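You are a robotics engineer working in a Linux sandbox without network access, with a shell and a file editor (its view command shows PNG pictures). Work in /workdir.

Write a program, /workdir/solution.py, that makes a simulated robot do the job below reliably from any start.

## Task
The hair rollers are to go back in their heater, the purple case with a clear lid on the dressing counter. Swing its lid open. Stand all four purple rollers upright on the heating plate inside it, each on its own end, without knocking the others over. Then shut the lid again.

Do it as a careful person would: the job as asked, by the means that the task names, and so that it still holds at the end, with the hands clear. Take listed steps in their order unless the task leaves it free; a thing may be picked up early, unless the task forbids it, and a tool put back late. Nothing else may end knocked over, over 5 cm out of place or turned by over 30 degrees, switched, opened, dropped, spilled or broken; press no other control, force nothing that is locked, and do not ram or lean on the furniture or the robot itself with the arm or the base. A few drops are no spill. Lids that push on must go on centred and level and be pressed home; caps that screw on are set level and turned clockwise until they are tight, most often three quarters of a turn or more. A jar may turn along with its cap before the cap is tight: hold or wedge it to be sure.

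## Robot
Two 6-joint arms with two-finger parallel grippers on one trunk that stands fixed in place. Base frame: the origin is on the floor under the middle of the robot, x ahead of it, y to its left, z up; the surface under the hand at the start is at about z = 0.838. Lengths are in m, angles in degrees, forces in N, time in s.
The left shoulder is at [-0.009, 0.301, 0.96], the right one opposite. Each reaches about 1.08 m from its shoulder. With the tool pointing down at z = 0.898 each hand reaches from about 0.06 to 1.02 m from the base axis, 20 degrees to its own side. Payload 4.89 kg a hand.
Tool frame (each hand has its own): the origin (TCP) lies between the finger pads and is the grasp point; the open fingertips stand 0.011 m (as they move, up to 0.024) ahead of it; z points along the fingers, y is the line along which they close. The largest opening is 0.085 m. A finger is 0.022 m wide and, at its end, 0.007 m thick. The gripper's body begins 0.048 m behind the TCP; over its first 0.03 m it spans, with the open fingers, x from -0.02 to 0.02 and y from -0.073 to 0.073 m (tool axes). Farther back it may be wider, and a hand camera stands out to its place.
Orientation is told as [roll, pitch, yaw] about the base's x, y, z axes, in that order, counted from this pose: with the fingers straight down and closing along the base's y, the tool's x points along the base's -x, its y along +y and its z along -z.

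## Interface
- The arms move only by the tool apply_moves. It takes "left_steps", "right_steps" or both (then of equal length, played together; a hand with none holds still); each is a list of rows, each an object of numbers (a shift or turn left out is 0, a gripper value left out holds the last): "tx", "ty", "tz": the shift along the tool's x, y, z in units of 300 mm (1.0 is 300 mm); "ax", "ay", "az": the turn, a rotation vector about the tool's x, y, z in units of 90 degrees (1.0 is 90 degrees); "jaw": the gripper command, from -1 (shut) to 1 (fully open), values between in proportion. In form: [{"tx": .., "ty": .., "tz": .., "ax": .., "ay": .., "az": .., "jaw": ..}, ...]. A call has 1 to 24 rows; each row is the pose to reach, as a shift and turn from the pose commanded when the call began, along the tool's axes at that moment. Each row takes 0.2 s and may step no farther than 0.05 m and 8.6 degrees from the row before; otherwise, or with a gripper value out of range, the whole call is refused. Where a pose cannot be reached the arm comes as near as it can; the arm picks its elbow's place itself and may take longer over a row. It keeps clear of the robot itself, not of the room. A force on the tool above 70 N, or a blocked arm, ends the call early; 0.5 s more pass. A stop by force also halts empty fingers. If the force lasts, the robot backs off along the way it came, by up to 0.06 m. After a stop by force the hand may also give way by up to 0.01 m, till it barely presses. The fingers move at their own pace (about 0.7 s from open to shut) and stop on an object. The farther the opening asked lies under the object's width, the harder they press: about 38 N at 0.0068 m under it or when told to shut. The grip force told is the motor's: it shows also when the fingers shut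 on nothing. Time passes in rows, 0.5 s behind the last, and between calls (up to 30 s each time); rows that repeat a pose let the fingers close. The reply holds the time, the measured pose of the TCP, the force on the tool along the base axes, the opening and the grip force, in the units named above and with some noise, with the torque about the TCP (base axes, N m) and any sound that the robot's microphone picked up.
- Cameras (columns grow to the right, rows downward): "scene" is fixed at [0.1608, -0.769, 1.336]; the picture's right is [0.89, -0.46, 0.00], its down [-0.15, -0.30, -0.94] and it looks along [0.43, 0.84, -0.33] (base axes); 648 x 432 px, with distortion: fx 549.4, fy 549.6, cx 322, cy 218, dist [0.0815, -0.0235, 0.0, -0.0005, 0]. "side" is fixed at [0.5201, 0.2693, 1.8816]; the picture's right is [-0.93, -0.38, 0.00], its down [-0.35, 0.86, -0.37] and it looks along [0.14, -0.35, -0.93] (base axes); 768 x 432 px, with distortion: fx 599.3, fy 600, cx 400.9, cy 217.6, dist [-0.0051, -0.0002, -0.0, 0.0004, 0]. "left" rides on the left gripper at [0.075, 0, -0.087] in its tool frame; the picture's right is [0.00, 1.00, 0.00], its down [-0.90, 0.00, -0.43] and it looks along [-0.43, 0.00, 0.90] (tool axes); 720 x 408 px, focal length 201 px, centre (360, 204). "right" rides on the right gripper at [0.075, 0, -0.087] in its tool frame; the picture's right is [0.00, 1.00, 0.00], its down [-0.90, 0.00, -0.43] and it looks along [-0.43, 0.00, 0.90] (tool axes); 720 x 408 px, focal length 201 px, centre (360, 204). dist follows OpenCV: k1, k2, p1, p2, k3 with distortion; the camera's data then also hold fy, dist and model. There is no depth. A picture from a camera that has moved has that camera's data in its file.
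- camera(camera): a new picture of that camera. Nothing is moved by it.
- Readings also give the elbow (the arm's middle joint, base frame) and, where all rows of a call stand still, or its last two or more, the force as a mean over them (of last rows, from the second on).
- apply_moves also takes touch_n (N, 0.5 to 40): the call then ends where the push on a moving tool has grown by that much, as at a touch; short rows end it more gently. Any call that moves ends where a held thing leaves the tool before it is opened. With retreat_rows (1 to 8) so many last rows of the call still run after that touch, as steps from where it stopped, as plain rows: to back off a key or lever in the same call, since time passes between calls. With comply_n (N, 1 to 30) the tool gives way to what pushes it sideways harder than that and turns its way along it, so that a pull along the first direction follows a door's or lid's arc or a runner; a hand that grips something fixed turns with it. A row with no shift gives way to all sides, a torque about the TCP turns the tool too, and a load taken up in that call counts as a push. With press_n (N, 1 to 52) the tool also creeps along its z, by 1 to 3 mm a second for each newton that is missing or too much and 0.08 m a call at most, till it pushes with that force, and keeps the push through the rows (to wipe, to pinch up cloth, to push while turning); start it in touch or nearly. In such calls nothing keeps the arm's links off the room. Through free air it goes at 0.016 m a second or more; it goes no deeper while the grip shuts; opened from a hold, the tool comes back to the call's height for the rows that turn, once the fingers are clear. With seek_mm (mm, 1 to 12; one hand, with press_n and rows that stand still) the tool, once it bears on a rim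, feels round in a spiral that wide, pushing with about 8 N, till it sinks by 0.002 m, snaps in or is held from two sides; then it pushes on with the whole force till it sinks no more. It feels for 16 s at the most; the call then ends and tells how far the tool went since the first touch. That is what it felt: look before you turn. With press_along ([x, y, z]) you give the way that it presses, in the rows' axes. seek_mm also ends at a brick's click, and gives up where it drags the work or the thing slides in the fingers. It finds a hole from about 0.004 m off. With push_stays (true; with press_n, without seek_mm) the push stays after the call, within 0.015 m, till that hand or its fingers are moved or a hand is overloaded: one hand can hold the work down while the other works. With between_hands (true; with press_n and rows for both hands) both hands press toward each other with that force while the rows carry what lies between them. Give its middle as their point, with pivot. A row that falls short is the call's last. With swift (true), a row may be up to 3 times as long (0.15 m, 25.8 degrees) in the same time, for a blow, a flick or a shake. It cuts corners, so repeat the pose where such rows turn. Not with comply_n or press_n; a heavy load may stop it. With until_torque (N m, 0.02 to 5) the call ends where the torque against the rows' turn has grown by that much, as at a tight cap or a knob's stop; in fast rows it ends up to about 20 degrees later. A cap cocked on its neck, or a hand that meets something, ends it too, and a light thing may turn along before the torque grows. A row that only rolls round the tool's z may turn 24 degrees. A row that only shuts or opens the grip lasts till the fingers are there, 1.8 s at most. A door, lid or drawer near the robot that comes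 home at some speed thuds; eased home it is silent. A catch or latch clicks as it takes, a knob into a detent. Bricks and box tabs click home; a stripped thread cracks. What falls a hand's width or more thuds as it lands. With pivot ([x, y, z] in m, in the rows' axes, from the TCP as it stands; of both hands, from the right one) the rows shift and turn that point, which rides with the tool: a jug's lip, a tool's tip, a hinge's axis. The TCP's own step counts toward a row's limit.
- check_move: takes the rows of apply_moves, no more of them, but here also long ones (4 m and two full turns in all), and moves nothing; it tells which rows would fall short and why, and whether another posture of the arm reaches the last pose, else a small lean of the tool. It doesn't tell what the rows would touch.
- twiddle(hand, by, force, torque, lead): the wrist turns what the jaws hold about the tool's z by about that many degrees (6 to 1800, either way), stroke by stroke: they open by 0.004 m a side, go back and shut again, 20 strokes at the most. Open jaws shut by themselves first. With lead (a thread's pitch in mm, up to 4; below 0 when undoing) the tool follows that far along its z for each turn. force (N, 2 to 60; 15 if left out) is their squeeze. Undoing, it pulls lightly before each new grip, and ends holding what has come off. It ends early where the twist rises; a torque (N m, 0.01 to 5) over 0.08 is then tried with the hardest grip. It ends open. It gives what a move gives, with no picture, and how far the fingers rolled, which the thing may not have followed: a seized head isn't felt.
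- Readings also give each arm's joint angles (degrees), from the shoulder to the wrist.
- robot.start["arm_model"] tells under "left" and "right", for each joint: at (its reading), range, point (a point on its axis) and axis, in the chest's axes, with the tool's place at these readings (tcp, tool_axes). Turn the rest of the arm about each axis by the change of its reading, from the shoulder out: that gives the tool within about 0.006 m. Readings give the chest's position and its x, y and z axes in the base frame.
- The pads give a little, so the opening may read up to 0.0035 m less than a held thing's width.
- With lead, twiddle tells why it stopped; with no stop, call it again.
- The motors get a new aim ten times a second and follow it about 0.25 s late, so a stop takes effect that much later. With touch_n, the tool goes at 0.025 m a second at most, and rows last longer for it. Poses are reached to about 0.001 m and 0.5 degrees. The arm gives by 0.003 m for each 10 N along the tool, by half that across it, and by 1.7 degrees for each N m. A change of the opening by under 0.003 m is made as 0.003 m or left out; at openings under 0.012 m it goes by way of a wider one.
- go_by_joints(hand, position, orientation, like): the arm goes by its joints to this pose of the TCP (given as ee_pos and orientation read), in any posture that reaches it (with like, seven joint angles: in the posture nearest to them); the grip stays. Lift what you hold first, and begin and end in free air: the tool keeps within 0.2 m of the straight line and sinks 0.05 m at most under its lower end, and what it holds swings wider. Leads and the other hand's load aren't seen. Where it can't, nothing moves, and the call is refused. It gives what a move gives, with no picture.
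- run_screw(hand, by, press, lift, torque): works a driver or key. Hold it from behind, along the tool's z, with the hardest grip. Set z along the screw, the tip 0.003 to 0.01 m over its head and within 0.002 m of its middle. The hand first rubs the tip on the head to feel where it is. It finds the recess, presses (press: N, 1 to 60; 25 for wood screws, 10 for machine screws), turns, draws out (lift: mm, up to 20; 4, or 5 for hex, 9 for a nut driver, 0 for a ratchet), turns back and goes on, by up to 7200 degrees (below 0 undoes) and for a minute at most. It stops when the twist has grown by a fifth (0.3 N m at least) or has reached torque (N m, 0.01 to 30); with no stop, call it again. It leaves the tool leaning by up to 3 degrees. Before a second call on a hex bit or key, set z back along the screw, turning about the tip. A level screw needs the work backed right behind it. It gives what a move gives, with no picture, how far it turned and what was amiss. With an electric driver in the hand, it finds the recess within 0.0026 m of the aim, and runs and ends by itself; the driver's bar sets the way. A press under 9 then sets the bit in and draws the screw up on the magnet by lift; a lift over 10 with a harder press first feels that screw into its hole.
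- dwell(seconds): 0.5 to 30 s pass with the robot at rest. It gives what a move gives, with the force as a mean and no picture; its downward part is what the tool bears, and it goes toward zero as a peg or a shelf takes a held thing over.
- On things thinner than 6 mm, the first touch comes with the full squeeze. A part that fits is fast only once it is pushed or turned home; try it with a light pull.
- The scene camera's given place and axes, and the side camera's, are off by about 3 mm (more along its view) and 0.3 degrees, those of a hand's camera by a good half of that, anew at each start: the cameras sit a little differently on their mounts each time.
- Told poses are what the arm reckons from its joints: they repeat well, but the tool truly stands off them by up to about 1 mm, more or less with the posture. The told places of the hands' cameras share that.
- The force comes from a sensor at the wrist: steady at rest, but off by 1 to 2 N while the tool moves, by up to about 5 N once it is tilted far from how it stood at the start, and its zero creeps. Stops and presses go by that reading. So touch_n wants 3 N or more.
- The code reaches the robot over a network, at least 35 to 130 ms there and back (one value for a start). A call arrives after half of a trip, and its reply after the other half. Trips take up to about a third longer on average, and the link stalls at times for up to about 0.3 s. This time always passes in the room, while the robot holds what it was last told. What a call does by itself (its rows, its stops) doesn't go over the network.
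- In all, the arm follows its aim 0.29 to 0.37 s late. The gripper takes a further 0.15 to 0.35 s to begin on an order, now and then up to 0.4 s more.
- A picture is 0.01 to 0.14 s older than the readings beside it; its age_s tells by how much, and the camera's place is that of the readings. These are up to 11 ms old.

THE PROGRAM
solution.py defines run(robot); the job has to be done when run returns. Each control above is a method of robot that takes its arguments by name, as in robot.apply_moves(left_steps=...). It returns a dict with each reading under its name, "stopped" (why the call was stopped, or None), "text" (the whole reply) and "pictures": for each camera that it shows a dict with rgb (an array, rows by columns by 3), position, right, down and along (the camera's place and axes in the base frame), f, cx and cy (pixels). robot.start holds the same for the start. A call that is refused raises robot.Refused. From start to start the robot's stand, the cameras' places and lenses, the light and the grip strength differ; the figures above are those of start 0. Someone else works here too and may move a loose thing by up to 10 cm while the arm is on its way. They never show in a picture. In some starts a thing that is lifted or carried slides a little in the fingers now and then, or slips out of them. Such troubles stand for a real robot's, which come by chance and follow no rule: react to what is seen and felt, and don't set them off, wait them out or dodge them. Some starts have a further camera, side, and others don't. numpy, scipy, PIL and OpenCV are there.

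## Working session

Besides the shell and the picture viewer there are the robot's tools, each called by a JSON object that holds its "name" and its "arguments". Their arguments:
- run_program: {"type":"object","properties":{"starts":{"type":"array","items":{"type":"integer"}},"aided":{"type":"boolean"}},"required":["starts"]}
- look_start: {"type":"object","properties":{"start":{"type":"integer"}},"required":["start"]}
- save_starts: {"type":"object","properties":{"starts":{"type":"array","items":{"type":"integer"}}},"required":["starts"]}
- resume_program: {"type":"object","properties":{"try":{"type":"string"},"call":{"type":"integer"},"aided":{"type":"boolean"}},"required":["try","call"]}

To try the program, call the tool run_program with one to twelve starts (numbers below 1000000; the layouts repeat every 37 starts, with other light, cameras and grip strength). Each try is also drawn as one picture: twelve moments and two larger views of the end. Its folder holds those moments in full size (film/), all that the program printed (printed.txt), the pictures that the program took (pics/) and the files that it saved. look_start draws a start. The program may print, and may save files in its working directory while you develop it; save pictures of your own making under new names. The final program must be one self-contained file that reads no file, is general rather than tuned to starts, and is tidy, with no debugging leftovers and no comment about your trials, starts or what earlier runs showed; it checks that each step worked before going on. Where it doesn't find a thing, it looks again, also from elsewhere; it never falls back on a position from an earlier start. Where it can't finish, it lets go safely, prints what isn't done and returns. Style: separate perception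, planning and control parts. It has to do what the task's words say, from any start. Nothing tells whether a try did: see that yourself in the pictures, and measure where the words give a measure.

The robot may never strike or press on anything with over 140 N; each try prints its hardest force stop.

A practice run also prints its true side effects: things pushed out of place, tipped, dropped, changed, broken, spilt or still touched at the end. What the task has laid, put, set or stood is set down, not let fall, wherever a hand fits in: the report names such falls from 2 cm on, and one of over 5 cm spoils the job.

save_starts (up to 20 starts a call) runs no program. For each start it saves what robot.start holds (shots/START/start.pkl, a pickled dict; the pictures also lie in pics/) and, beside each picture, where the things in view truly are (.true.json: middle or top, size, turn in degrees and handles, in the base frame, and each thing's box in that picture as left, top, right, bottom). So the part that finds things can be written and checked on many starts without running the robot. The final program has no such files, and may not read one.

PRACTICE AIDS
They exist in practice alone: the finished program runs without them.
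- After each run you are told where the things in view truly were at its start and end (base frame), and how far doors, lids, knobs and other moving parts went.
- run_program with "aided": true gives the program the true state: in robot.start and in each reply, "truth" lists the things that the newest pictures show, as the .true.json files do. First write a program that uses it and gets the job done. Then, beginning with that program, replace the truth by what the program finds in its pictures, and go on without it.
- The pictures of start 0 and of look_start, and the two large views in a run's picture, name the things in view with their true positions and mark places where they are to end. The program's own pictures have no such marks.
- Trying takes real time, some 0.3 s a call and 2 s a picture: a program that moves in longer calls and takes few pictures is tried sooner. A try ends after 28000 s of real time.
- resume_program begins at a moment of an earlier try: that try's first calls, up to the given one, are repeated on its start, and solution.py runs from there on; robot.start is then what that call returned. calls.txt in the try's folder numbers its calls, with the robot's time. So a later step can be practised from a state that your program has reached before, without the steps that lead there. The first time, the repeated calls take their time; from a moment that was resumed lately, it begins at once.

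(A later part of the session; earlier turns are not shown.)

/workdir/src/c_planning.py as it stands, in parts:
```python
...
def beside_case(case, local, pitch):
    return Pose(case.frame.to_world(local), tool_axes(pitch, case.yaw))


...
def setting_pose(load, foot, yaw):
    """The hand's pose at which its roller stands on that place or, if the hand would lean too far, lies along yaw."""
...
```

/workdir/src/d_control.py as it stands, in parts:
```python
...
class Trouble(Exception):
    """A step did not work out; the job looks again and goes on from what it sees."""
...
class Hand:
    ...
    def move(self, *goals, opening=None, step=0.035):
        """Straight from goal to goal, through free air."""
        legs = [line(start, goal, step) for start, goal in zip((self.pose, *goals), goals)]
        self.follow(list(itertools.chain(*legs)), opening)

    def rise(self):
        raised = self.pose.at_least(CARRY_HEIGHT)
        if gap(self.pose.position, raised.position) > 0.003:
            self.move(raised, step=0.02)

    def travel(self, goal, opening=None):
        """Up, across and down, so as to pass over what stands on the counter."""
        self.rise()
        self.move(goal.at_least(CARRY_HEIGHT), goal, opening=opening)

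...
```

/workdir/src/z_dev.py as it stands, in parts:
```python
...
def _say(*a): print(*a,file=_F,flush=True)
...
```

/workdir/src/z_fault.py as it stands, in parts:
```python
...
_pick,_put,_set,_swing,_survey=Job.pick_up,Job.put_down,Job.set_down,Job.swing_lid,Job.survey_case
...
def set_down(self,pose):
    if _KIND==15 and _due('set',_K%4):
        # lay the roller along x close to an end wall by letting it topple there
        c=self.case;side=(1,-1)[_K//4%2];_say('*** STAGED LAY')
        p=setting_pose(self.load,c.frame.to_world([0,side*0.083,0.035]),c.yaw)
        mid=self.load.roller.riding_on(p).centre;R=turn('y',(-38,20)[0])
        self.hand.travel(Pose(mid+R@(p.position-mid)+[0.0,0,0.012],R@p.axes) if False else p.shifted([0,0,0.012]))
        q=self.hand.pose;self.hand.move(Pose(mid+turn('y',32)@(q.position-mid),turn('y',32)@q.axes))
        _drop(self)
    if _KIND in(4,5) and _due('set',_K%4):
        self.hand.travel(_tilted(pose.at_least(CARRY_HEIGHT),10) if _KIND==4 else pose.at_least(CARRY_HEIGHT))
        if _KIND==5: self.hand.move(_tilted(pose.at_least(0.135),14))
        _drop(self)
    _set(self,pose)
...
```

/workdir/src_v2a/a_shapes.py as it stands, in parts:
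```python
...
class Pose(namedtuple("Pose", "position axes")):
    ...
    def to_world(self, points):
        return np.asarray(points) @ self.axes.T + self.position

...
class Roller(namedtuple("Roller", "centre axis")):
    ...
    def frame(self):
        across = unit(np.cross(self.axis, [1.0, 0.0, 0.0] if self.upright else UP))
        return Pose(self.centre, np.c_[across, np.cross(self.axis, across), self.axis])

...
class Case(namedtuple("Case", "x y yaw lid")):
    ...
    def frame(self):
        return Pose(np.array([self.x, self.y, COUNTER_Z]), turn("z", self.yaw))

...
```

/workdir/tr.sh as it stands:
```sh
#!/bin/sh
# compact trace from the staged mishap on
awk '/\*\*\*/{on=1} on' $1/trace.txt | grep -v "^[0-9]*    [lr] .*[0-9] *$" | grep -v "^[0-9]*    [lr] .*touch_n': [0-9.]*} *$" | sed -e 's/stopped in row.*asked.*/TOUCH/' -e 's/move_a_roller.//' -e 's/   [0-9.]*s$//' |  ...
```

{"name": "run_program", "arguments": {"starts": [600407,600501,601500,601505], "aided": true}}

```text
start 600407: the program ran to its end; ended at 192 s after 128 calls; force stops 0; side effects: hot roller was dropped, not set down; heated roller was let fall 8 cm into its place; picture: runs/016_start600407/film.png
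truly, at the start (base frame, m): heated roller set lid middle [0.849, -0.07, 0.952], turned to -0.0 degrees (shut 0.0, open 105.0); heated roller middle [0.515, 0.081, 0.87], turned -90.0 degrees; roller set's heating plate top [0.85, -0.07, 0.873], turned -90.0 degrees; heated roller middle [0.515, -0.019, 0.87], turned -90.0 degrees; heated roller middle [0.515, -0.119, 0.87], turned -90.0 degrees; heated roller middle [0.455, -0.199, 0.87], turned -90.0 degrees; UV steriliser lid middle [0.649, 0.22, 0.905], turned to -0.0 degrees (shut 0.0, open 105.0); UV steriliser start button middle [0.593, 0.15, 0.868], slid to -0.0 (shut 0.0, open 0.002); UV steriliser middle [0.65, 0.22, 0.868], turned -90.0 degrees
truly, at the end (base frame, m): heated roller set lid middle [0.85, -0.072, 0.952], turned to -0.0 degrees (shut 0.0, open 105.0); heated roller middle [0.826, -0.094, 0.905], turned -89.0 degrees; roller set's heating plate top [0.851, -0.072, 0.873], turned -91.0 degrees; heated roller middle [0.881, -0.057, 0.905], turned -91.0 degrees; heated roller middle [0.873, -0.136, 0.905], turned -90.0 degrees; heated roller middle [0.85, -0.03, 0.905], turned -92.0 degrees; wax pot's bail middle [0.625, -0.58, 0.899], turned to -0.0 degrees (shut 0.0, open 180.0); steamer nozzle middle [0.746, -0.35, 1.003], turned to -0.0 degrees (shut 0.0, open 30.0); wax pot middle [0.66, -0.58, 0.871], turned -90.0 degrees
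truly, parts that move: heated roller set lid turns from 0 (shut) to 105 (open) degrees: -0 at the start, -0 to 99 on the way, -0 at the end; UV steriliser lid turns from 0 (shut) to 105 (open) degrees: -0 at the start, -0 to -0 on the way, -0 at the end; UV steriliser start button slides from 0 (shut) to 2 (open) mm: -0 at the start, -0 to -0 on the way, -0 at the end; heated roller set switch turns from 0 (shut) to 14 (open) degrees: -0 at the start, -0 to -0 on the way, -0 at the end; ultrasonic cleaner lid turns from 0 (shut) to 105 (open) degrees: -0 at the start, -0 to -0 on the way, -0 at the end; ultrasonic cleaner start button slides from 0 (shut) to 2 (open) mm: -0 at the start, -0 to -0 on the way, -0 at the end; steamer nozzle turns from 0 (shut) to 30 (open) degrees: -0 at the start, -0 to -0 on the way, -0 at the end; facial steamer power button slides from 0 (shut) to 2 (open) mm: -0 at the start, -0 to -0 on the way, -0 at the end
Trouble: staged slip
The rollers stand in the shut case.

start 600501: the program ran to its end; ended at 295 s after 201 calls; force stops 0; side effects: none; picture: runs/016_start600501/film.png
truly, at the start (base frame, m): heated roller set lid middle [0.799, -0.02, 0.952], turned to -0.0 degrees (shut 0.0, open 105.0); heated roller middle [0.465, 0.131, 0.87], turned -90.0 degrees; roller set's heating plate top [0.8, -0.02, 0.873], turned -90.0 degrees; heated roller middle [0.465, 0.031, 0.87], turned -90.0 degrees; heated roller middle [0.465, -0.069, 0.87], turned -90.0 degrees; heated roller middle [0.405, -0.149, 0.87], turned -90.0 degrees; UV steriliser lid middle [0.599, 0.27, 0.905], turned to -0.0 degrees (shut 0.0, open 105.0); UV steriliser start button middle [0.544, 0.2, 0.868], slid to -0.0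 (shut 0.0, open 0.002); steamer nozzle middle [0.696, -0.3, 1.003], turned to -0.0 degrees (shut 0.0, open 30.0); UV steriliser middle [0.6, 0.27, 0.868], turned -90.0 degrees; make-up brush middle [0.624, 0.115, 0.849], turned -90.0 degrees; silver bangle middle [0.58, -0.12, 0.842], turned -90.0 degrees; facial steamer power button middle [0.72, -0.3, 0.928], slid to -0.0 (shut 0.0, open 0.002); ultrasonic cleaner start button middle [0.714, 0.265, 0.881], slid to -0.0 (shut 0.0, open 0.002)
truly, at the end (base frame, m): heated roller set lid middle [0.802, -0.019, 0.952], turned to -0.0 degrees (shut 0.0, open 105.0); heated roller middle [0.827, 0.003, 0.905], turned -90.0 degrees; roller set's heating plate top [0.803, -0.019, 0.873], turned -90.0 degrees; heated roller middle [0.779, 0.045, 0.905], turned 169.0 degrees; heated roller middle [0.825, -0.081, 0.905], turned -91.0 degrees; heated roller middle [0.778, -0.039, 0.905], turned -90.0 degrees; wax pot's bail middle [0.575, -0.53, 0.899], turned to -0.0 degrees (shut 0.0, open 180.0); steamer nozzle middle [0.696, -0.3, 1.003], turned to -0.0 degrees (shut 0.0, open 30.0); wax pot middle [0.61, -0.53, 0.871], turned -90.0 degrees; UV steriliser lid middle [0.599, 0.27, 0.905], turned to -0.0 degrees (shut 0.0, open 105.0); spectacles middle [0.63, -0.4, 0.848], turned -90.0 degrees
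truly, parts that move: heated roller set lid turns from 0 (shut) to 105 (open) degrees: -0 at the start, -0 to 100 on the way, -0 at the end; UV steriliser lid turns from 0 (shut) to 105 (open) degrees: -0 at the start, -0 to -0 on the way, -0 at the end; UV steriliser start button slides from 0 (shut) to 2 (open) mm: -0 at the start, -0 to -0 on the way, -0 at the end; steamer nozzle turns from 0 (shut) to 30 (open) degrees: -0 at the start, -0 to -0 on the way, -0 at the end; facial steamer power button slides from 0 (shut) to 2 (open) mm: -0 at the start, -0 to -0 on the way, -0 at the end; ultrasonic cleaner start button slides from 0 (shut) to 2 (open) mm: -0 at the start, -0 to -0 on the way, -0 at the end; heated roller set switch turns from 0 (shut) to 14 (open) degrees: -0 at the start, -0 to -0 on the way, -0 at the end; ultrasonic cleaner lid turns from 0 (shut) to 105 (open) degrees: -0 at the start, -0 to -0 on the way, -0 at the end
Trouble: staged slip
The rollers stand in the shut case.

start 601500: the program ran to its end; ended at 82 s after 50 calls; force stops 0; side effects: none; picture: runs/016_start601500/film.png
truly, at the start (base frame, m): heated roller set lid middle [0.799, -0.02, 0.952], turned to -0.0 degrees (shut 0.0, open 105.0); heated roller middle [0.465, 0.131, 0.87], turned -90.0 degrees; roller set's heating plate top [0.8, -0.02, 0.873], turned -90.0 degrees; heated roller middle [0.465, 0.031, 0.87], turned -90.0 degrees; heated roller middle [0.465, -0.069, 0.87], turned -90.0 degrees; heated roller middle [0.405, -0.149, 0.87], turned -90.0 degrees; steamer nozzle middle [0.696, -0.3, 1.003], turned to -0.0 degrees (shut 0.0, open 30.0); UV steriliser start button middle [0.544, 0.2, 0.868], slid to -0.0 (shut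 0.0, open 0.002); UV steriliser lid middle [0.599, 0.27, 0.905], turned to -0.0 degrees (shut 0.0, open 105.0); facial steamer power button middle [0.72, -0.3, 0.928], slid to -0.0 (shut 0.0, open 0.002); UV steriliser middle [0.6, 0.27, 0.868], turned -90.0 degrees; make-up brush middle [0.624, 0.115, 0.849], turned -90.0 degrees; wax pot's bail middle [0.575, -0.53, 0.899], turned to -0.0 degrees (shut 0.0, open 180.0); spectacles middle [0.63, -0.4, 0.848], turned -90.0 degrees; dental retainer middle [0.641, -0.186, 0.844], turned -70.0 degrees; ultrasonic cleaner start button middle [0.714, 0.265, 0.881], slid to -0.0 (shut 0.0, open 0.002)
truly, at the end (base frame, m): heated roller set lid middle [0.923, -0.022, 0.98], turned to 99.4 degrees (shut 0.0, open 105.0); heated roller middle [0.465, 0.131, 0.87], turned -90.0 degrees; roller set's heating plate top [0.802, -0.021, 0.873], turned -90.0 degrees; heated roller middle [0.465, 0.031, 0.87], turned -90.0 degrees; heated roller middle [0.465, -0.07, 0.87], turned -90.0 degrees; heated roller middle [0.405, -0.149, 0.87], turned -90.0 degrees; wax pot's bail middle [0.575, -0.53, 0.899], turned to -0.0 degrees (shut 0.0, open 180.0); steamer nozzle middle [0.696, -0.3, 1.003], turned to -0.0 degrees (shut 0.0, open 30.0); wax pot middle [0.61, -0.53, 0.871], turned -90.0 degrees; UV steriliser lid middle [0.599, 0.27, 0.905], turned to -0.0 degrees (shut 0.0, open 105.0); spectacles middle [0.63, -0.4, 0.848], turned -90.0 degrees
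truly, parts that move: heated roller set lid turns from 0 (shut) to 105 (open) degrees: -0 at the start, -0 to 99.4 on the way, 99.4 at the end; steamer nozzle turns from 0 (shut) to 30 (open) degrees: -0 at the start, -0 to -0 on the way, -0 at the end; UV steriliser start button slides from 0 (shut) to 2 (open) mm: -0 at the start, -0 to -0 on the way, -0 at the end; UV steriliser lid turns from 0 (shut) to 105 (open) degrees: -0 at the start, -0 to -0 on the way, -0 at the end; facial steamer power button slides from 0 (shut) to 2 (open) mm: -0 at the start, -0 to -0 on the way, -0 at the end; wax pot's bail turns from 0 (shut) to 180 (open) degrees: -0 at the start, -0 to -0 on the way, -0 at the end; ultrasonic cleaner start button slides from 0 (shut) to 2 (open) mm: -0 at the start, -0 to -0 on the way, -0 at the end; heated roller set switch turns from 0 (shut) to 14 (open) degrees: -0 at the start, -0 to -0 on the way, -0 at the end
Trouble: the right hand fell short of its goal
Trouble: the right hand fell short of its goal
Trouble: the right hand fell short of its goal
Trouble: the right hand fell short of its goal
Trouble: the right hand fell short of its goal
Trouble: the right hand fell short of its goal
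Trouble: the right hand fell short of its goal
Trouble: the right hand fell short of its goal
Trouble: the right hand fell short of its goal
Not done: 4 of the rollers not seen standing on the plate; lid not seen shut

start 601505: the program ran to its end; ended at 210 s after 139 calls; force stops 0; side effects: none; picture: runs/016_start601505/film.png
truly, at the start (base frame, m): heated roller set lid middle [0.849, -0.02, 0.952], turned to -0.0 degrees (shut 0.0, open 105.0); heated roller middle [0.515, 0.131, 0.87], turned -90.0 degrees; roller set's heating plate top [0.85, -0.02, 0.873], turned -90.0 degrees; heated roller middle [0.515, 0.031, 0.87], turned -90.0 degrees; heated roller middle [0.515, -0.069, 0.87], turned -90.0 degrees; heated roller middle [0.455, -0.149, 0.87], turned -90.0 degrees; UV steriliser lid middle [0.649, 0.27, 0.905], turned to -0.0 degrees (shut 0.0, open 105.0)
truly, at the end (base frame, m): heated roller set lid middle [0.854, -0.021, 0.952], turned to -0.0 degrees (shut 0.0, open 105.0); heated roller middle [0.83, -0.042, 0.905], turned -90.0 degrees; roller set's heating plate top [0.855, -0.021, 0.873], turned -91.0 degrees; heated roller middle [0.879, -0.084, 0.905], turned -86.0 degrees; heated roller middle [0.879, -0.001, 0.905], turned -90.0 degrees; heated roller middle [0.831, 0.042, 0.905], turned -83.0 degrees; wax pot's bail middle [0.625, -0.53, 0.899], turned to -0.0 degrees (shut 0.0, open 180.0); steamer nozzle middle [0.746, -0.3, 1.003], turned to -0.0 degrees (shut 0.0, open 30.0); wax pot middle [0.66, -0.53, 0.871], turned -90.0 degrees; UV steriliser lid middle [0.649, 0.27, 0.905], turned to -0.0 degrees (shut 0.0, open 105.0)
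truly, parts that move: heated roller set lid turns from 0 (shut) to 105 (open) degrees: -0 at the start, -0 to 100.5 on the way, -0 at the end; UV steriliser lid turns from 0 (shut) to 105 (open) degrees: -0 at the start, -0 to -0 on the way, -0 at the end; heated roller set switch turns from 0 (shut) to 14 (open) degrees: -0 at the start, -0 to -0 on the way, -0 at the end; ultrasonic cleaner lid turns from 0 (shut) to 105 (open) degrees: -0 at the start, -0 to -0 on the way, -0 at the end; ultrasonic cleaner start button slides from 0 (shut) to 2 (open) mm: -0 at the start, -0 to -0 on the way, -0 at the end; steamer nozzle turns from 0 (shut) to 30 (open) degrees: -0 at the start, -0 to -0 on the way, -0 at the end; facial steamer power button slides from 0 (shut) to 2 (open) mm: -0 at the start, -0 to -0 on the way, -0 at the end; UV steriliser start button slides from 0 (shut) to 2 (open) mm: -0 at the start, -0 to -0 on the way, -0 at the end
Trouble: the right hand fell short of its goal
Trouble: the right hand fell short of its goal
The rollers stand in the shut case.
```

```bash
cd /workdir && grep -n -B7 -A3 -m2 "fell short" runs/016_start601500/trace.txt | cut -c1-330; echo; grep -B5 -A2 "fell short" runs/016_start601505/trace.txt | cut -c1-330
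```

```text
45-31    r 50.4 [0.701, -0.0208, 1.0275] [0.2, -19.7, -0.5] F [-0.8, -0.2, 0.2] op 0.03 26.2   
46-32 pic 11 move_a_roller.put_down TRUE L99.4 R[0.465, 0.131, 0.87]t0 R[0.465, 0.031, 0.87]t0 R[0.704, -0.021, 1.009]t1y-90.0 R[0.405, -0.149, 0.87]t0 C[0.802, -0.021]y0
47-       find_held_roller R([0.0047, -0.0, 0.0183] t=20 [-0.35, 0.0, -0.94]) exp R([0.0047, -0.0, 0.0183] t=20 [-0.35, 0.0, -0.94])  0.0s
48-       find_case Case(0.7999 -0.0212 -0.3 100.0)   0.2s
49-*** STAGED LAY
50-33    r 52.9 [0.7987, 0.0628, 0.9361] [-0.1, -20.4, -0.4] F [-0.4, 0.0, 0.6] op 0.03 26.6   
51-34    r 54.5 [0.8093, 0.0615, 0.9333] [0.0, 1.8, -0.2] F [0.0, -0.1, -0.4] op 0.03 26.6   ['right hand out of reach, approached as far as the arm can: row 4 (row 4: joint 3 at its end (1 is at the shoulder); short by 0.003 m and 3.0 degrees)']
52:>>> Trouble: the right hand fell short of its goal
53-35    r 55.5 [0.8078, 0.0609, 0.9421] [0.1, 1.7, -0.1] F [0.1, 0.0, -1.2] op 0.03 26.2   ['right hand out of reach, approached as far as the arm can: row 1 (row 1: joint 3 at its end (1 is at the shoulder); short by 0.01 m and 0.0 degrees)']
54:>>> Trouble: the right hand fell short of its goal
55-36    r 56.4 [0.8064, 0.06, 0.9508] [0.2, 1.5, -0.1] F [0.1, 0.1, -0.5] op 0.03 26.4   ['right hand out of reach, approached as far as the arm can: row 1 (row 1: joint 3 at its end (1 is at the shoulder); short by 0.009 m and 0.0 degrees)']
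56->>> Trouble: the right hand fell short of its goal
57-37    r 57.4 [0.8057, 0.0592, 0.9589] [0.3, 1.3, -0.1] F [-0.3, 0.0, -0.5] op 0.03 26.8   ['right hand out of reach, approached as far as the arm can: row 1 (row 1: joint 3 at its end (1 is at the shoulder); short by 0.007 m and 0.0 degrees)']

55 pic 19 move_a_roller.put_down TRUE L100.3 R[0.515, 0.131, 0.87]t0 R[0.874, -0.085, 0.905]t0 R[0.754, -0.02, 1.009]t0 R[0.455, -0.149, 0.87]t0 C[0.852, -0.021]y-1
       find_held_roller R([0.0041, -0.0, 0.0197] t=20 [-0.34, 0.0, -0.94]) exp R([0.0041, -0.0, 0.0197] t=20 [-0.34, 0.0, -0.94])  0.0s
       find_case Case(0.8510 -0.0210 -0.5 100.0)   0.2s
*** STAGED LAY
56    r 84.8 [0.8488, -0.1034, 0.9571] [1.1, -22.1, -0.7] F [0.2, -0.8, 31.1] op 0.03 23.4   
>>> Trouble: the right hand fell short of its goal
57    r 86.2 [0.8492, -0.1028, 0.9929] [-0.1, -20.3, -0.4] F [0.2, -0.3, -0.7] op 0.03 23.8   
>>> Trouble: the right hand fell short of its goal
58    r 87.3 [0.8494, -0.103, 1.0134] [-0.1, -20.3, -0.4] F [0.5, 0.3, -0.7] op 0.03 23.1   
59    r 89.1 [0.7867, -0.0047, 1.063] [0.0, -14.7, -0.4] F [0.0, -0.3, -0.9] op 0.03 24.1   
```

```bash
cd /workdir && python3 - <<'EOF'
s=open('src/z_fault.py').read()
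a=s.index("        # lay the roller");b=s.index("    if _KIND in(4,5) and")
s=s[:a]+'''        c=self.case;side=(1,-1)[_K//4%2];_say('*** STAGED TOPPLE')
        _set(self,setting_pose(self.load,c.frame.to_world([-0.033,side*0.073,0.035]),c.yaw))
        h=self.hand;h.travel(beside_case(c,(-0.085,side*0.071,0.11),20),0);h.move(beside_case(c,(-0.02,side*0.083,0.11),20),step=0.01);h.rise()
        raise Trouble('staged topple')
'''+s[b:]
open('src/z_fault.py','w').write(s)
EOF
./build.sh src/z_dev.py src/z_fault.py; ./tr.sh runs/016_start600501 60 220
```

```text
1360 solution.py
*** STAGED DROP at [0.824 0.001 0.973]
>>> Trouble: staged slip
62 pic 20 survey_case TRUE L99.7 R[0.465, 0.131, 0.87]t0 R[0.788, 0.024, 0.888]t90y103.0 R[0.826, -0.082, 0.905]t0 R[0.405, -0.149, 0.87]t0 C[0.804, -0.02]y0
64 pic 21 survey_case TRUE L99.7 R[0.465, 0.131, 0.87]t0 R[0.788, 0.024, 0.888]t90y103.0 R[0.826, -0.082, 0.905]t0 R[0.405, -0.149, 0.87]t0 C[0.804, -0.02]y0
       find_case Case(0.8038 -0.0188 -0.0 100.0)
       find_rollers [R([0.8265, -0.0832, 0.905] t=0), R([0.7892, 0.0245, 0.888] t=90 [0.97, 0.22, 0.0])]
66 pic 22 search_counter.rollers_around TRUE L99.7 R[0.465, 0.131, 0.87]t0 R[0.788, 0.024, 0.888]t90y103.0 R[0.826, -0.082, 0.905]t0 R[0.405, -0.149, 0.87]t0 C[0.804, -0.02]y0
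68 pic 23 search_counter.rollers_around TRUE L99.7 R[0.465, 0.131, 0.87]t0 R[0.788, 0.024, 0.888]t90y103.0 R[0.826, -0.082, 0.905]t0 R[0.405, -0.149, 0.87]t0 C[0.804, -0.02]y0
       find_rollers [R([0.405, -0.1484, 0.87] t=0), R([0.465, 0.1318, 0.87] t=0)]
       next_pick ('R([0.7892, 0.0245, 0.888] t=90 [0.97, 0.22, 0.0])', [0.7892, 0.0245, 0.9004], [0.0, 0.0, -1.0], [-0.22, 0.97, -0.0], 0.06, 0.03)
72 pic 24 pick_up.pick_up TRUE L99.7 R[0.465, 0.131, 0.87]t0 R[0.788, 0.024, 0.888]t90y103.0 R[0.826, -0.082, 0.905]t0 R[0.405, -0.149, 0.87]t0 C[0.804, -0.02]y0
       find_again R([0.789, 0.0242, 0.888] t=90 [0.97, 0.23, 0.0]) was R([0.7892, 0.0245, 0.888] t=90 [0.97, 0.22, 0.0]) R([0.789, 0.0242, 0.888] t=90 [0.97, 0.23, 0.0]) q=0.99
74 pic 25 pick_up.pick_up TRUE L99.7 R[0.465, 0.131, 0.87]t0 R[0.788, 0.024, 0.888]t90y103.0 R[0.826, -0.082, 0.905]t0 R[0.405, -0.149, 0.87]t0 C[0.804, -0.02]y0
       find_again R([0.7884, 0.024, 0.888] t=90 [0.97, 0.24, 0.0]) was R([0.789, 0.0242, 0.888] t=90 [0.97, 0.23, 0.0]) R([0.7884, 0.024, 0.888] t=90 [0.97, 0.24, 0.0]) q=0.88
77 pic 26 pick_up.pick_up TRUE L99.8 R[0.465, 0.131, 0.87]t0 R[0.788, 0.025, 1.001]t90y103.0 R[0.826, -0.082, 0.905]t0 R[0.405, -0.149, 0.87]t0 C[0.804, -0.02]y0
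       find_held_roller R([0.0002, -0.0, 0.0124] t=90 [-1.0, 0.0, -0.0]) exp R([0.0002, -0.0, 0.0124] t=90 [-1.0, 0.0, -0.0])  0.0s
80    r 116.2 [0.4644, -0.0691, 0.8654] [0.0, 0.0, -0.1] F [0.2, 0.2, 0.9] op 0.0297 42.1 {'touch_n': 3.5} TOUCH
81    r 117.3 [0.4645, -0.0691, 0.8654] [0.0, -0.1, 0.0] F [1.0, -0.4, 0.5] op 0.0297 40.9 {'touch_n': 3.5} TOUCH
85 pic 27 survey_case TRUE L99.8 R[0.465, 0.131, 0.87]t0 R[0.463, -0.066, 0.853]t90y90.0 R[0.826, -0.082, 0.905]t0 R[0.405, -0.149, 0.87]t0 C[0.804, -0.02]y0
87 pic 28 survey_case TRUE L99.8 R[0.465, 0.131, 0.87]t0 R[0.463, -0.066, 0.853]t90y90.0 R[0.826, -0.082, 0.905]t0 R[0.405, -0.149, 0.87]t0 C[0.804, -0.02]y0
       find_case Case(0.8037 -0.0190 -0.0 100.0)
       find_rollers [R([0.8265, -0.0831, 0.905] t=0)]
89 pic 29 search_counter.rollers_around TRUE L99.8 R[0.465, 0.131, 0.87]t0 R[0.463, -0.066, 0.853]t90y90.0 R[0.826, -0.082, 0.905]t0 R[0.405, -0.149, 0.87]t0 C[0.804, -0.02]y0
91 pic 30 search_counter.rollers_around TRUE L99.8 R[0.465, 0.131, 0.87]t0 R[0.463, -0.066, 0.853]t90y90.0 R[0.826, -0.082, 0.905]t0 R[0.405, -0.149, 0.87]t0 C[0.804, -0.02]y0
       find_rollers [R([0.405, -0.1483, 0.87] t=0), R([0.4651, 0.1318, 0.87] t=0), R([0.4635, -0.0654, 0.853] t=90 [1.0, 0.0, 0.0])]
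       next_pick ('R([0.4651, 0.1318, 0.87] t=0)', [0.4623, 0.1318, 0.8895], [0.34, -0.0, -0.94], [0.0, 1.0, 0.0], 0.06, 0.03)
94 pic 31 pick_up.pick_up TRUE L99.8 R[0.465, 0.131, 0.87]t0 R[0.463, -0.066, 0.853]t90y90.0 R[0.826, -0.082, 0.905]t0 R[0.405, -0.149, 0.87]t0
       find_again R([0.4653, 0.1307, 0.87] t=0) was R([0.4651, 0.1318, 0.87] t=0) R([0.4653, 0.1307, 0.87] t=0) q=0.89
96 pic 32 pick_up.pick_up TRUE L99.8 R[0.465, 0.131, 0.87]t0 R[0.463, -0.066, 0.853]t90y90.0 R[0.826, -0.082, 0.905]t0 R[0.405, -0.149, 0.87]t0
       find_again R([0.4657, 0.1311, 0.87] t=0) was R([0.4653, 0.1307, 0.87] t=0) R([0.4657, 0.1311, 0.87] t=0) q=0.93
99 pic 33 pick_up.pick_up TRUE L99.8 R[0.465, 0.131, 0.993]t0 R[0.463, -0.066, 0.853]t90y90.0 R[0.826, -0.082, 0.905]t0 R[0.405, -0.149, 0.87]t0
       find_held_roller R([0.0045, -0.0, 0.0197] t=20 [-0.35, -0.0, -0.94]) exp R([0.0045, -0.0, 0.0197] t=20 [-0.35, -0.0, -0.94])  0.0s
101 pic 34 put_down TRUE L99.8 R[0.707, -0.018, 1.007]t0 R[0.463, -0.066, 0.853]t90y90.0 R[0.826, -0.082, 0.905]t0 R[0.405, -0.149, 0.87]t0 C[0.804, -0.02]y0
       find_held_roller R([0.0045, -0.0, 0.0197] t=20 [-0.35, -0.0, -0.94]) exp R([0.0045, -0.0, 0.0197] t=20 [-0.35, -0.0, -0.94])  0.0s
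       find_case Case(0.8036 -0.0192 0.2 100.0)
103    r 148.7 [0.8253, 0.0018, 0.9249] [-0.1, -20.1, 0.0] F [0.5, -1.2, 0.2] op 0.03 41.7 {'touch_n': 3.5} TOUCH
104    r 149.7 [0.8252, 0.0018, 0.9249] [-0.1, -20.2, 0.4] F [0.7, -1.0, 0.7] op 0.03 41.7 {'touch_n': 3.5} TOUCH
108 pic 35 survey_case TRUE L99.8 R[0.827, 0.002, 0.905]t0 R[0.463, -0.066, 0.853]t90y90.0 R[0.826, -0.082, 0.905]t0 R[0.405, -0.149, 0.87]t0 C[0.804, -0.02]y0
110 pic 36 survey_case TRUE L99.8 R[0.827, 0.002, 0.905]t0 R[0.463, -0.066, 0.853]t90y90.0 R[0.826, -0.082, 0.905]t0 R[0.405, -0.149, 0.87]t0 C[0.804, -0.02]y0
       find_case Case(0.8035 -0.0189 -0.0 100.0)
       find_rollers [R([0.8268, -0.0829, 0.905] t=0), R([0.8276, 0.0018, 0.905] t=0)]
112 pic 37 search_counter.rollers_around TRUE L99.8 R[0.827, 0.002, 0.905]t0 R[0.463, -0.066, 0.853]t90y90.0 R[0.826, -0.082, 0.905]t0 R[0.405, -0.149, 0.87]t0 C[0.804, -0.02]y0
114 pic 38 search_counter.rollers_around TRUE L99.8 R[0.827, 0.002, 0.905]t0 R[0.463, -0.066, 0.853]t90y90.0 R[0.826, -0.082, 0.905]t0 R[0.405, -0.149, 0.87]t0 C[0.804, -0.02]y0
       find_rollers [R([0.405, -0.1482, 0.87] t=0), R([0.4635, -0.0653, 0.853] t=90 [1.0, -0.0, 0.0])]
       next_pick ('R([0.405, -0.1482, 0.87] t=0)', [0.4023, -0.1482, 0.8895], [0.34, -0.0, -0.94], [0.0, 1.0, 0.0], 0.06, 0.03)
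117 pic 39 pick_up.pick_up TRUE L99.8 R[0.827, 0.002, 0.905]t0 R[0.463, -0.066, 0.853]t90y90.0 R[0.826, -0.082, 0.905]t0 R[0.405, -0.149, 0.87]t0
       find_again R([0.4058, -0.1492, 0.87] t=0) was R([0.405, -0.1482, 0.87] t=0) R([0.4058, -0.1492, 0.87] t=0) q=0.91
119 pic 40 pick_up.pick_up TRUE L99.8 R[0.827, 0.002, 0.905]t0 R[0.463, -0.066, 0.853]t90y90.0 R[0.826, -0.082, 0.905]t0 R[0.405, -0.149, 0.87]t0
       find_again R([0.4056, -0.149, 0.87] t=0) was R([0.4058, -0.1492, 0.87] t=0) R([0.4056, -0.149, 0.87] t=0) q=0.97
122 pic 41 pick_up.pick_up TRUE L99.8 R[0.827, 0.002, 0.905]t0 R[0.463, -0.066, 0.853]t90y90.0 R[0.826, -0.082, 0.905]t0 R[0.405, -0.149, 0.993]t0
       find_held_roller R([0.0043, -0.0, 0.0194] t=20 [-0.34, -0.0, -0.94]) exp R([0.0043, -0.0, 0.0194] t=20 [-0.34, -0.0, -0.94])  0.0s
124 pic 42 put_down TRUE L99.8 R[0.827, 0.002, 0.905]t0 R[0.463, -0.066, 0.853]t90y90.0 R[0.826, -0.082, 0.905]t0 R[0.705, -0.02, 1.009]t0 C[0.804, -0.02]y0
       find_held_roller R([0.0043, -0.0, 0.0194] t=20 [-0.34, -0.0, -0.94]) exp R([0.0043, -0.0, 0.0194] t=20 [-0.34, -0.0, -0.94])  0.0s
       find_case Case(0.8036 -0.0191 0.3 100.0)
126    r 180.8 [0.778, -0.0396, 0.9245] [0.1, -20.0, 0.4] F [0.1, -0.9, 0.4] op 0.03 41.6 {'touch_n': 3.5} TOUCH
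127    r 181.9 [0.7775, -0.0399, 0.9245] [0.0, -20.0, 0.4] F [0.3, -0.8, 0.3] op 0.03 42.0 {'touch_n': 3.5} TOUCH
131 pic 43 survey_case TRUE L99.9 R[0.827, 0.002, 0.905]t0 R[0.463, -0.066, 0.853]t90y90.0 R[0.826, -0.082, 0.905]t0 R[0.779, -0.04, 0.905]t0 C[0.804, -0.02]y0
133 pic 44 survey_case TRUE L99.9 R[0.827, 0.002, 0.905]t0 R[0.463, -0.066, 0.853]t90y90.0 R[0.826, -0.082, 0.905]t0 R[0.779, -0.04, 0.905]t0 C[0.804, -0.02]y0
       find_case Case(0.8036 -0.0189 0.0 100.0)
       find_rollers [R([0.8266, -0.0827, 0.905] t=0), R([0.78, -0.0396, 0.905] t=0), R([0.8274, 0.0019, 0.905] t=0)]
```

{"name": "run_program", "arguments": {"starts": [601500,601501,601504,601503], "aided": true}}

```text
start 601500: the program ran to its end; ended at 206 s after 133 calls; force stops 0; side effects: none; picture: runs/017_start601500/film.png
truly, at the start (base frame, m): heated roller set lid middle [0.799, -0.02, 0.952], turned to -0.0 degrees (shut 0.0, open 105.0); heated roller middle [0.465, 0.131, 0.87], turned -90.0 degrees; roller set's heating plate top [0.8, -0.02, 0.873], turned -90.0 degrees; heated roller middle [0.465, 0.031, 0.87], turned -90.0 degrees; heated roller middle [0.465, -0.069, 0.87], turned -90.0 degrees; heated roller middle [0.405, -0.149, 0.87], turned -90.0 degrees; steamer nozzle middle [0.696, -0.3, 1.003], turned to -0.0 degrees (shut 0.0, open 30.0); UV steriliser start button middle [0.544, 0.2, 0.868], slid to -0.0 (shut 0.0, open 0.002); UV steriliser lid middle [0.599, 0.27, 0.905], turned to -0.0 degrees (shut 0.0, open 105.0); facial steamer power button middle [0.72, -0.3, 0.928], slid to -0.0 (shut 0.0, open 0.002); UV steriliser middle [0.6, 0.27, 0.868], turned -90.0 degrees; make-up brush middle [0.624, 0.115, 0.849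], turned -90.0 degrees; wax pot's bail middle [0.575, -0.53, 0.899], turned to -0.0 degrees (shut 0.0, open 180.0); spectacles middle [0.63, -0.4, 0.848], turned -90.0 degrees; dental retainer middle [0.641, -0.186, 0.844], turned -70.0 degrees; ultrasonic cleaner start button middle [0.714, 0.265, 0.881], slid to -0.0 (shut 0.0, open 0.002)
truly, at the end (base frame, m): heated roller set lid middle [0.804, -0.017, 0.952], turned to -0.0 degrees (shut 0.0, open 105.0); heated roller middle [0.78, -0.038, 0.905], turned -89.0 degrees; roller set's heating plate top [0.805, -0.017, 0.873], turned -90.0 degrees; heated roller middle [0.828, -0.08, 0.905], turned -90.0 degrees; heated roller middle [0.817, 0.059, 0.905], turned -109.0 degrees; heated roller middle [0.78, 0.046, 0.905], turned -90.0 degrees; wax pot's bail middle [0.575, -0.53, 0.899], turned to -0.0 degrees (shut 0.0, open 180.0); steamer nozzle middle [0.696, -0.3, 1.003], turned to -0.0 degrees (shut 0.0, open 30.0); wax pot middle [0.61, -0.53, 0.871], turned -90.0 degrees; UV steriliser lid middle [0.599, 0.27, 0.905], turned to -0.0 degrees (shut 0.0, open 105.0); spectacles middle [0.63, -0.4, 0.848], turned -90.0 degrees
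truly, parts that move: heated roller set lid turns from 0 (shut) to 105 (open) degrees: -0 at the start, -0 to 101.6 on the way, -0 at the end; steamer nozzle turns from 0 (shut) to 30 (open) degrees: -0 at the start, -0 to -0 on the way, -0 at the end; UV steriliser start button slides from 0 (shut) to 2 (open) mm: -0 at the start, -0 to -0 on the way, -0 at the end; UV steriliser lid turns from 0 (shut) to 105 (open) degrees: -0 at the start, -0 to -0 on the way, -0 at the end; facial steamer power button slides from 0 (shut) to 2 (open) mm: -0 at the start, -0 to -0 on the way, -0 at the end; wax pot's bail turns from 0 (shut) to 180 (open) degrees: -0 at the start, -0 to -0 on the way, -0 at the end; ultrasonic cleaner start button slides from 0 (shut) to 2 (open) mm: -0 at the start, -0 to -0 on the way, -0 at the end; heated roller set switch turns from 0 (shut) to 14 (open) degrees: -0 at the start, -0 to -0 on the way, -0 at the end
Trouble: staged topple
The rollers stand in the shut case.

start 601501: the program ran to its end; ended at 225 s after 147 calls; force stops 0; side effects: none; picture: runs/017_start601501/film.png
truly, at the start (base frame, m): heated roller set lid middle [0.849, -0.02, 0.952], turned to -0.0 degrees (shut 0.0, open 105.0); heated roller middle [0.515, 0.131, 0.87], turned -90.0 degrees; roller set's heating plate top [0.85, -0.02, 0.873], turned -90.0 degrees; heated roller middle [0.515, 0.031, 0.87], turned -90.0 degrees; heated roller middle [0.515, -0.069, 0.87], turned -90.0 degrees; heated roller middle [0.455, -0.149, 0.87], turned -90.0 degrees; steamer nozzle middle [0.746, -0.3, 1.003], turned to -0.0 degrees (shut 0.0, open 30.0); facial steamer power button middle [0.77, -0.3, 0.928], slid to -0.0 (shut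 0.0, open 0.002); silver bangle middle [0.63, -0.12, 0.842], turned -90.0 degrees; dental retainer middle [0.691, -0.186, 0.844], turned -70.0 degrees; spectacles middle [0.68, -0.4, 0.848], turned -90.0 degrees; wax pot's bail middle [0.625, -0.53, 0.899], turned to -0.0 degrees (shut 0.0, open 180.0)
truly, at the end (base frame, m): heated roller set lid middle [0.849, -0.016, 0.952], turned to -0.0 degrees (shut 0.0, open 105.0); heated roller middle [0.826, -0.036, 0.905], turned -90.0 degrees; roller set's heating plate top [0.85, -0.016, 0.873], turned -90.0 degrees; heated roller middle [0.873, -0.078, 0.905], turned -90.0 degrees; heated roller middle [0.863, 0.061, 0.905], turned -105.0 degrees; heated roller middle [0.827, 0.048, 0.905], turned -90.0 degrees; wax pot's bail middle [0.625, -0.53, 0.899], turned to -0.0 degrees (shut 0.0, open 180.0); steamer nozzle middle [0.746, -0.3, 1.003], turned to -0.0 degrees (shut 0.0, open 30.0); wax pot middle [0.66, -0.53, 0.871], turned -90.0 degrees; UV steriliser lid middle [0.649, 0.27, 0.905], turned to -0.0 degrees (shut 0.0, open 105.0)
truly, parts that move: heated roller set lid turns from 0 (shut) to 105 (open) degrees: -0 at the start, -0 to 102.3 on the way, -0 at the end; steamer nozzle turns from 0 (shut) to 30 (open) degrees: -0 at the start, -0 to -0 on the way, -0 at the end; facial steamer power button slides from 0 (shut) to 2 (open) mm: -0 at the start, -0 to -0 on the way, -0 at the end; wax pot's bail turns from 0 (shut) to 180 (open) degrees: -0 at the start, -0 to -0 on the way, -0 at the end; UV steriliser lid turns from 0 (shut) to 105 (open) degrees: -0 at the start, -0 to -0 on the way, -0 at the end; heated roller set switch turns from 0 (shut) to 14 (open) degrees: -0 at the start, -0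 to -0 on the way, -0 at the end; ultrasonic cleaner lid turns from 0 (shut) to 105 (open) degrees: -0 at the start, -0 to -0 on the way, -0 at the end; ultrasonic cleaner start button slides from 0 (shut) to 2 (open) mm: -0 at the start, -0 to -0 on the way, -0 at the end
Trouble: staged topple
Trouble: stopped in row 12 (right hand): the held thing left the tool; the commanded pose is now the measured one
The rollers stand in the shut case.

start 601504: the program ran to its end; ended at 218 s after 148 calls; force stops 0; side effects: none; picture: runs/017_start601504/film.png
truly, at the start (base frame, m): heated roller set lid middle [0.799, -0.02, 0.952], turned to -0.0 degrees (shut 0.0, open 105.0); heated roller middle [0.465, 0.131, 0.87], turned -90.0 degrees; roller set's heating plate top [0.8, -0.02, 0.873], turned -90.0 degrees; heated roller middle [0.465, 0.031, 0.87], turned -90.0 degrees; heated roller middle [0.465, -0.069, 0.87], turned -90.0 degrees; heated roller middle [0.405, -0.149, 0.87], turned -90.0 degrees; UV steriliser lid middle [0.599, 0.27, 0.905], turned to -0.0 degrees (shut 0.0, open 105.0); UV steriliser start button middle [0.543, 0.2, 0.868], slid to -0.0 (shut 0.0, open 0.002); UV steriliser middle [0.6, 0.27, 0.868], turned -90.0 degrees
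truly, at the end (base frame, m): heated roller set lid middle [0.798, -0.026, 0.952], turned to -0.0 degrees (shut 0.0, open 105.0); heated roller middle [0.775, -0.047, 0.905], turned -90.0 degrees; roller set's heating plate top [0.799, -0.026, 0.873], turned -90.0 degrees; heated roller middle [0.823, -0.005, 0.905], turned -89.0 degrees; heated roller middle [0.813, -0.103, 0.905], turned -73.0 degrees; heated roller middle [0.774, 0.036, 0.905], turned -76.0 degrees; wax pot's bail middle [0.575, -0.53, 0.899], turned to -0.0 degrees (shut 0.0, open 180.0); steamer nozzle middle [0.696, -0.3, 1.003], turned to -0.0 degrees (shut 0.0, open 30.0); wax pot middle [0.61, -0.53, 0.871], turned -90.0 degrees; UV steriliser lid middle [0.599, 0.27, 0.905], turned to -0.0 degrees (shut 0.0, open 105.0); spectacles middle [0.63, -0.4, 0.848], turned -90.0 degrees
truly, parts that move: heated roller set lid turns from 0 (shut) to 105 (open) degrees: -0 at the start, -0 to 103.9 on the way, -0 at the end; UV steriliser lid turns from 0 (shut) to 105 (open) degrees: -0 at the start, -0 to -0 on the way, -0 at the end; UV steriliser start button slides from 0 (shut) to 2 (open) mm: -0 at the start, -0 to -0 on the way, -0 at the end; heated roller set switch turns from 0 (shut) to 14 (open) degrees: -0 at the start, -0 to -0 on the way, -0 at the end; ultrasonic cleaner lid turns from 0 (shut) to 105 (open) degrees: -0 at the start, -0 to -0 on the way, -0 at the end; ultrasonic cleaner start button slides from 0 (shut) to 2 (open) mm: -0 at the start, -0 to -0 on the way, -0 at the end; steamer nozzle turns from 0 (shut) to 30 (open) degrees: -0 at the start, -0 to -0 on the way, -0 at the end; facial steamer power button slides from 0 (shut) to 2 (open) mm: -0 at the start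, -0 to -0 on the way, -0 at the end
Trouble: staged topple
Trouble: the lid's tab was missed
The rollers stand in the shut case.

start 601503: the program ran to its end; ended at 200 s after 133 calls; force stops 0; side effects: none; picture: runs/017_start601503/film.png
truly, at the start (base frame, m): heated roller set lid middle [0.849, -0.02, 0.952], turned to -0.0 degrees (shut 0.0, open 105.0); heated roller middle [0.515, 0.131, 0.87], turned -90.0 degrees; roller set's heating plate top [0.85, -0.02, 0.873], turned -90.0 degrees; heated roller middle [0.515, 0.031, 0.87], turned -90.0 degrees; heated roller middle [0.515, -0.069, 0.87], turned -90.0 degrees; heated roller middle [0.455, -0.149, 0.87], turned -90.0 degrees; steamer nozzle middle [0.746, -0.3, 1.003], turned to -0.0 degrees (shut 0.0, open 30.0); UV steriliser lid middle [0.649, 0.27, 0.905], turned to -0.0 degrees (shut 0.0, open 105.0); UV steriliser start button middle [0.593, 0.2, 0.868], slid to -0.0 (shut 0.0, open 0.002); silver bangle middle [0.63, -0.12, 0.842], turned -90.0 degrees; dental retainer middle [0.691, -0.186, 0.844], turned -70.0 degrees
truly, at the end (base frame, m): heated roller set lid middle [0.854, -0.016, 0.952], turned to -0.0 degrees (shut 0.0, open 105.0); heated roller middle [0.83, -0.036, 0.905], turned -83.0 degrees; roller set's heating plate top [0.855, -0.016, 0.873], turned -90.0 degrees; heated roller middle [0.878, 0.007, 0.905], turned -89.0 degrees; heated roller middle [0.877, -0.078, 0.905], turned -90.0 degrees; heated roller middle [0.868, 0.062, 0.905], turned -105.0 degrees; wax pot's bail middle [0.625, -0.53, 0.899], turned to -0.0 degrees (shut 0.0, open 180.0); steamer nozzle middle [0.746, -0.3, 1.003], turned to -0.0 degrees (shut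 0.0, open 30.0); wax pot middle [0.66, -0.53, 0.871], turned -90.0 degrees; UV steriliser lid middle [0.649, 0.27, 0.905], turned to -0.0 degrees (shut 0.0, open 105.0)
truly, parts that move: heated roller set lid turns from 0 (shut) to 105 (open) degrees: -0 at the start, -0 to 101.2 on the way, -0 at the end; steamer nozzle turns from 0 (shut) to 30 (open) degrees: -0 at the start, -0 to -0 on the way, -0 at the end; UV steriliser lid turns from 0 (shut) to 105 (open) degrees: -0 at the start, -0 to -0 on the way, -0 at the end; UV steriliser start button slides from 0 (shut) to 2 (open) mm: -0 at the start, -0 to -0 on the way, -0 at the end; heated roller set switch turns from 0 (shut) to 14 (open) degrees: -0 at the start, -0 to -0 on the way, -0 at the end; ultrasonic cleaner lid turns from 0 (shut) to 105 (open) degrees: -0 at the start, -0 to -0 on the way, -0 at the end; ultrasonic cleaner start button slides from 0 (shut) to 2 (open) mm: -0 at the start, -0 to -0 on the way, -0 at the end; facial steamer power button slides from 0 (shut) to 2 (open) mm: -0 at the start, -0 to -0 on the way, -0 at the end
Trouble: staged topple
The rollers stand in the shut case.
```

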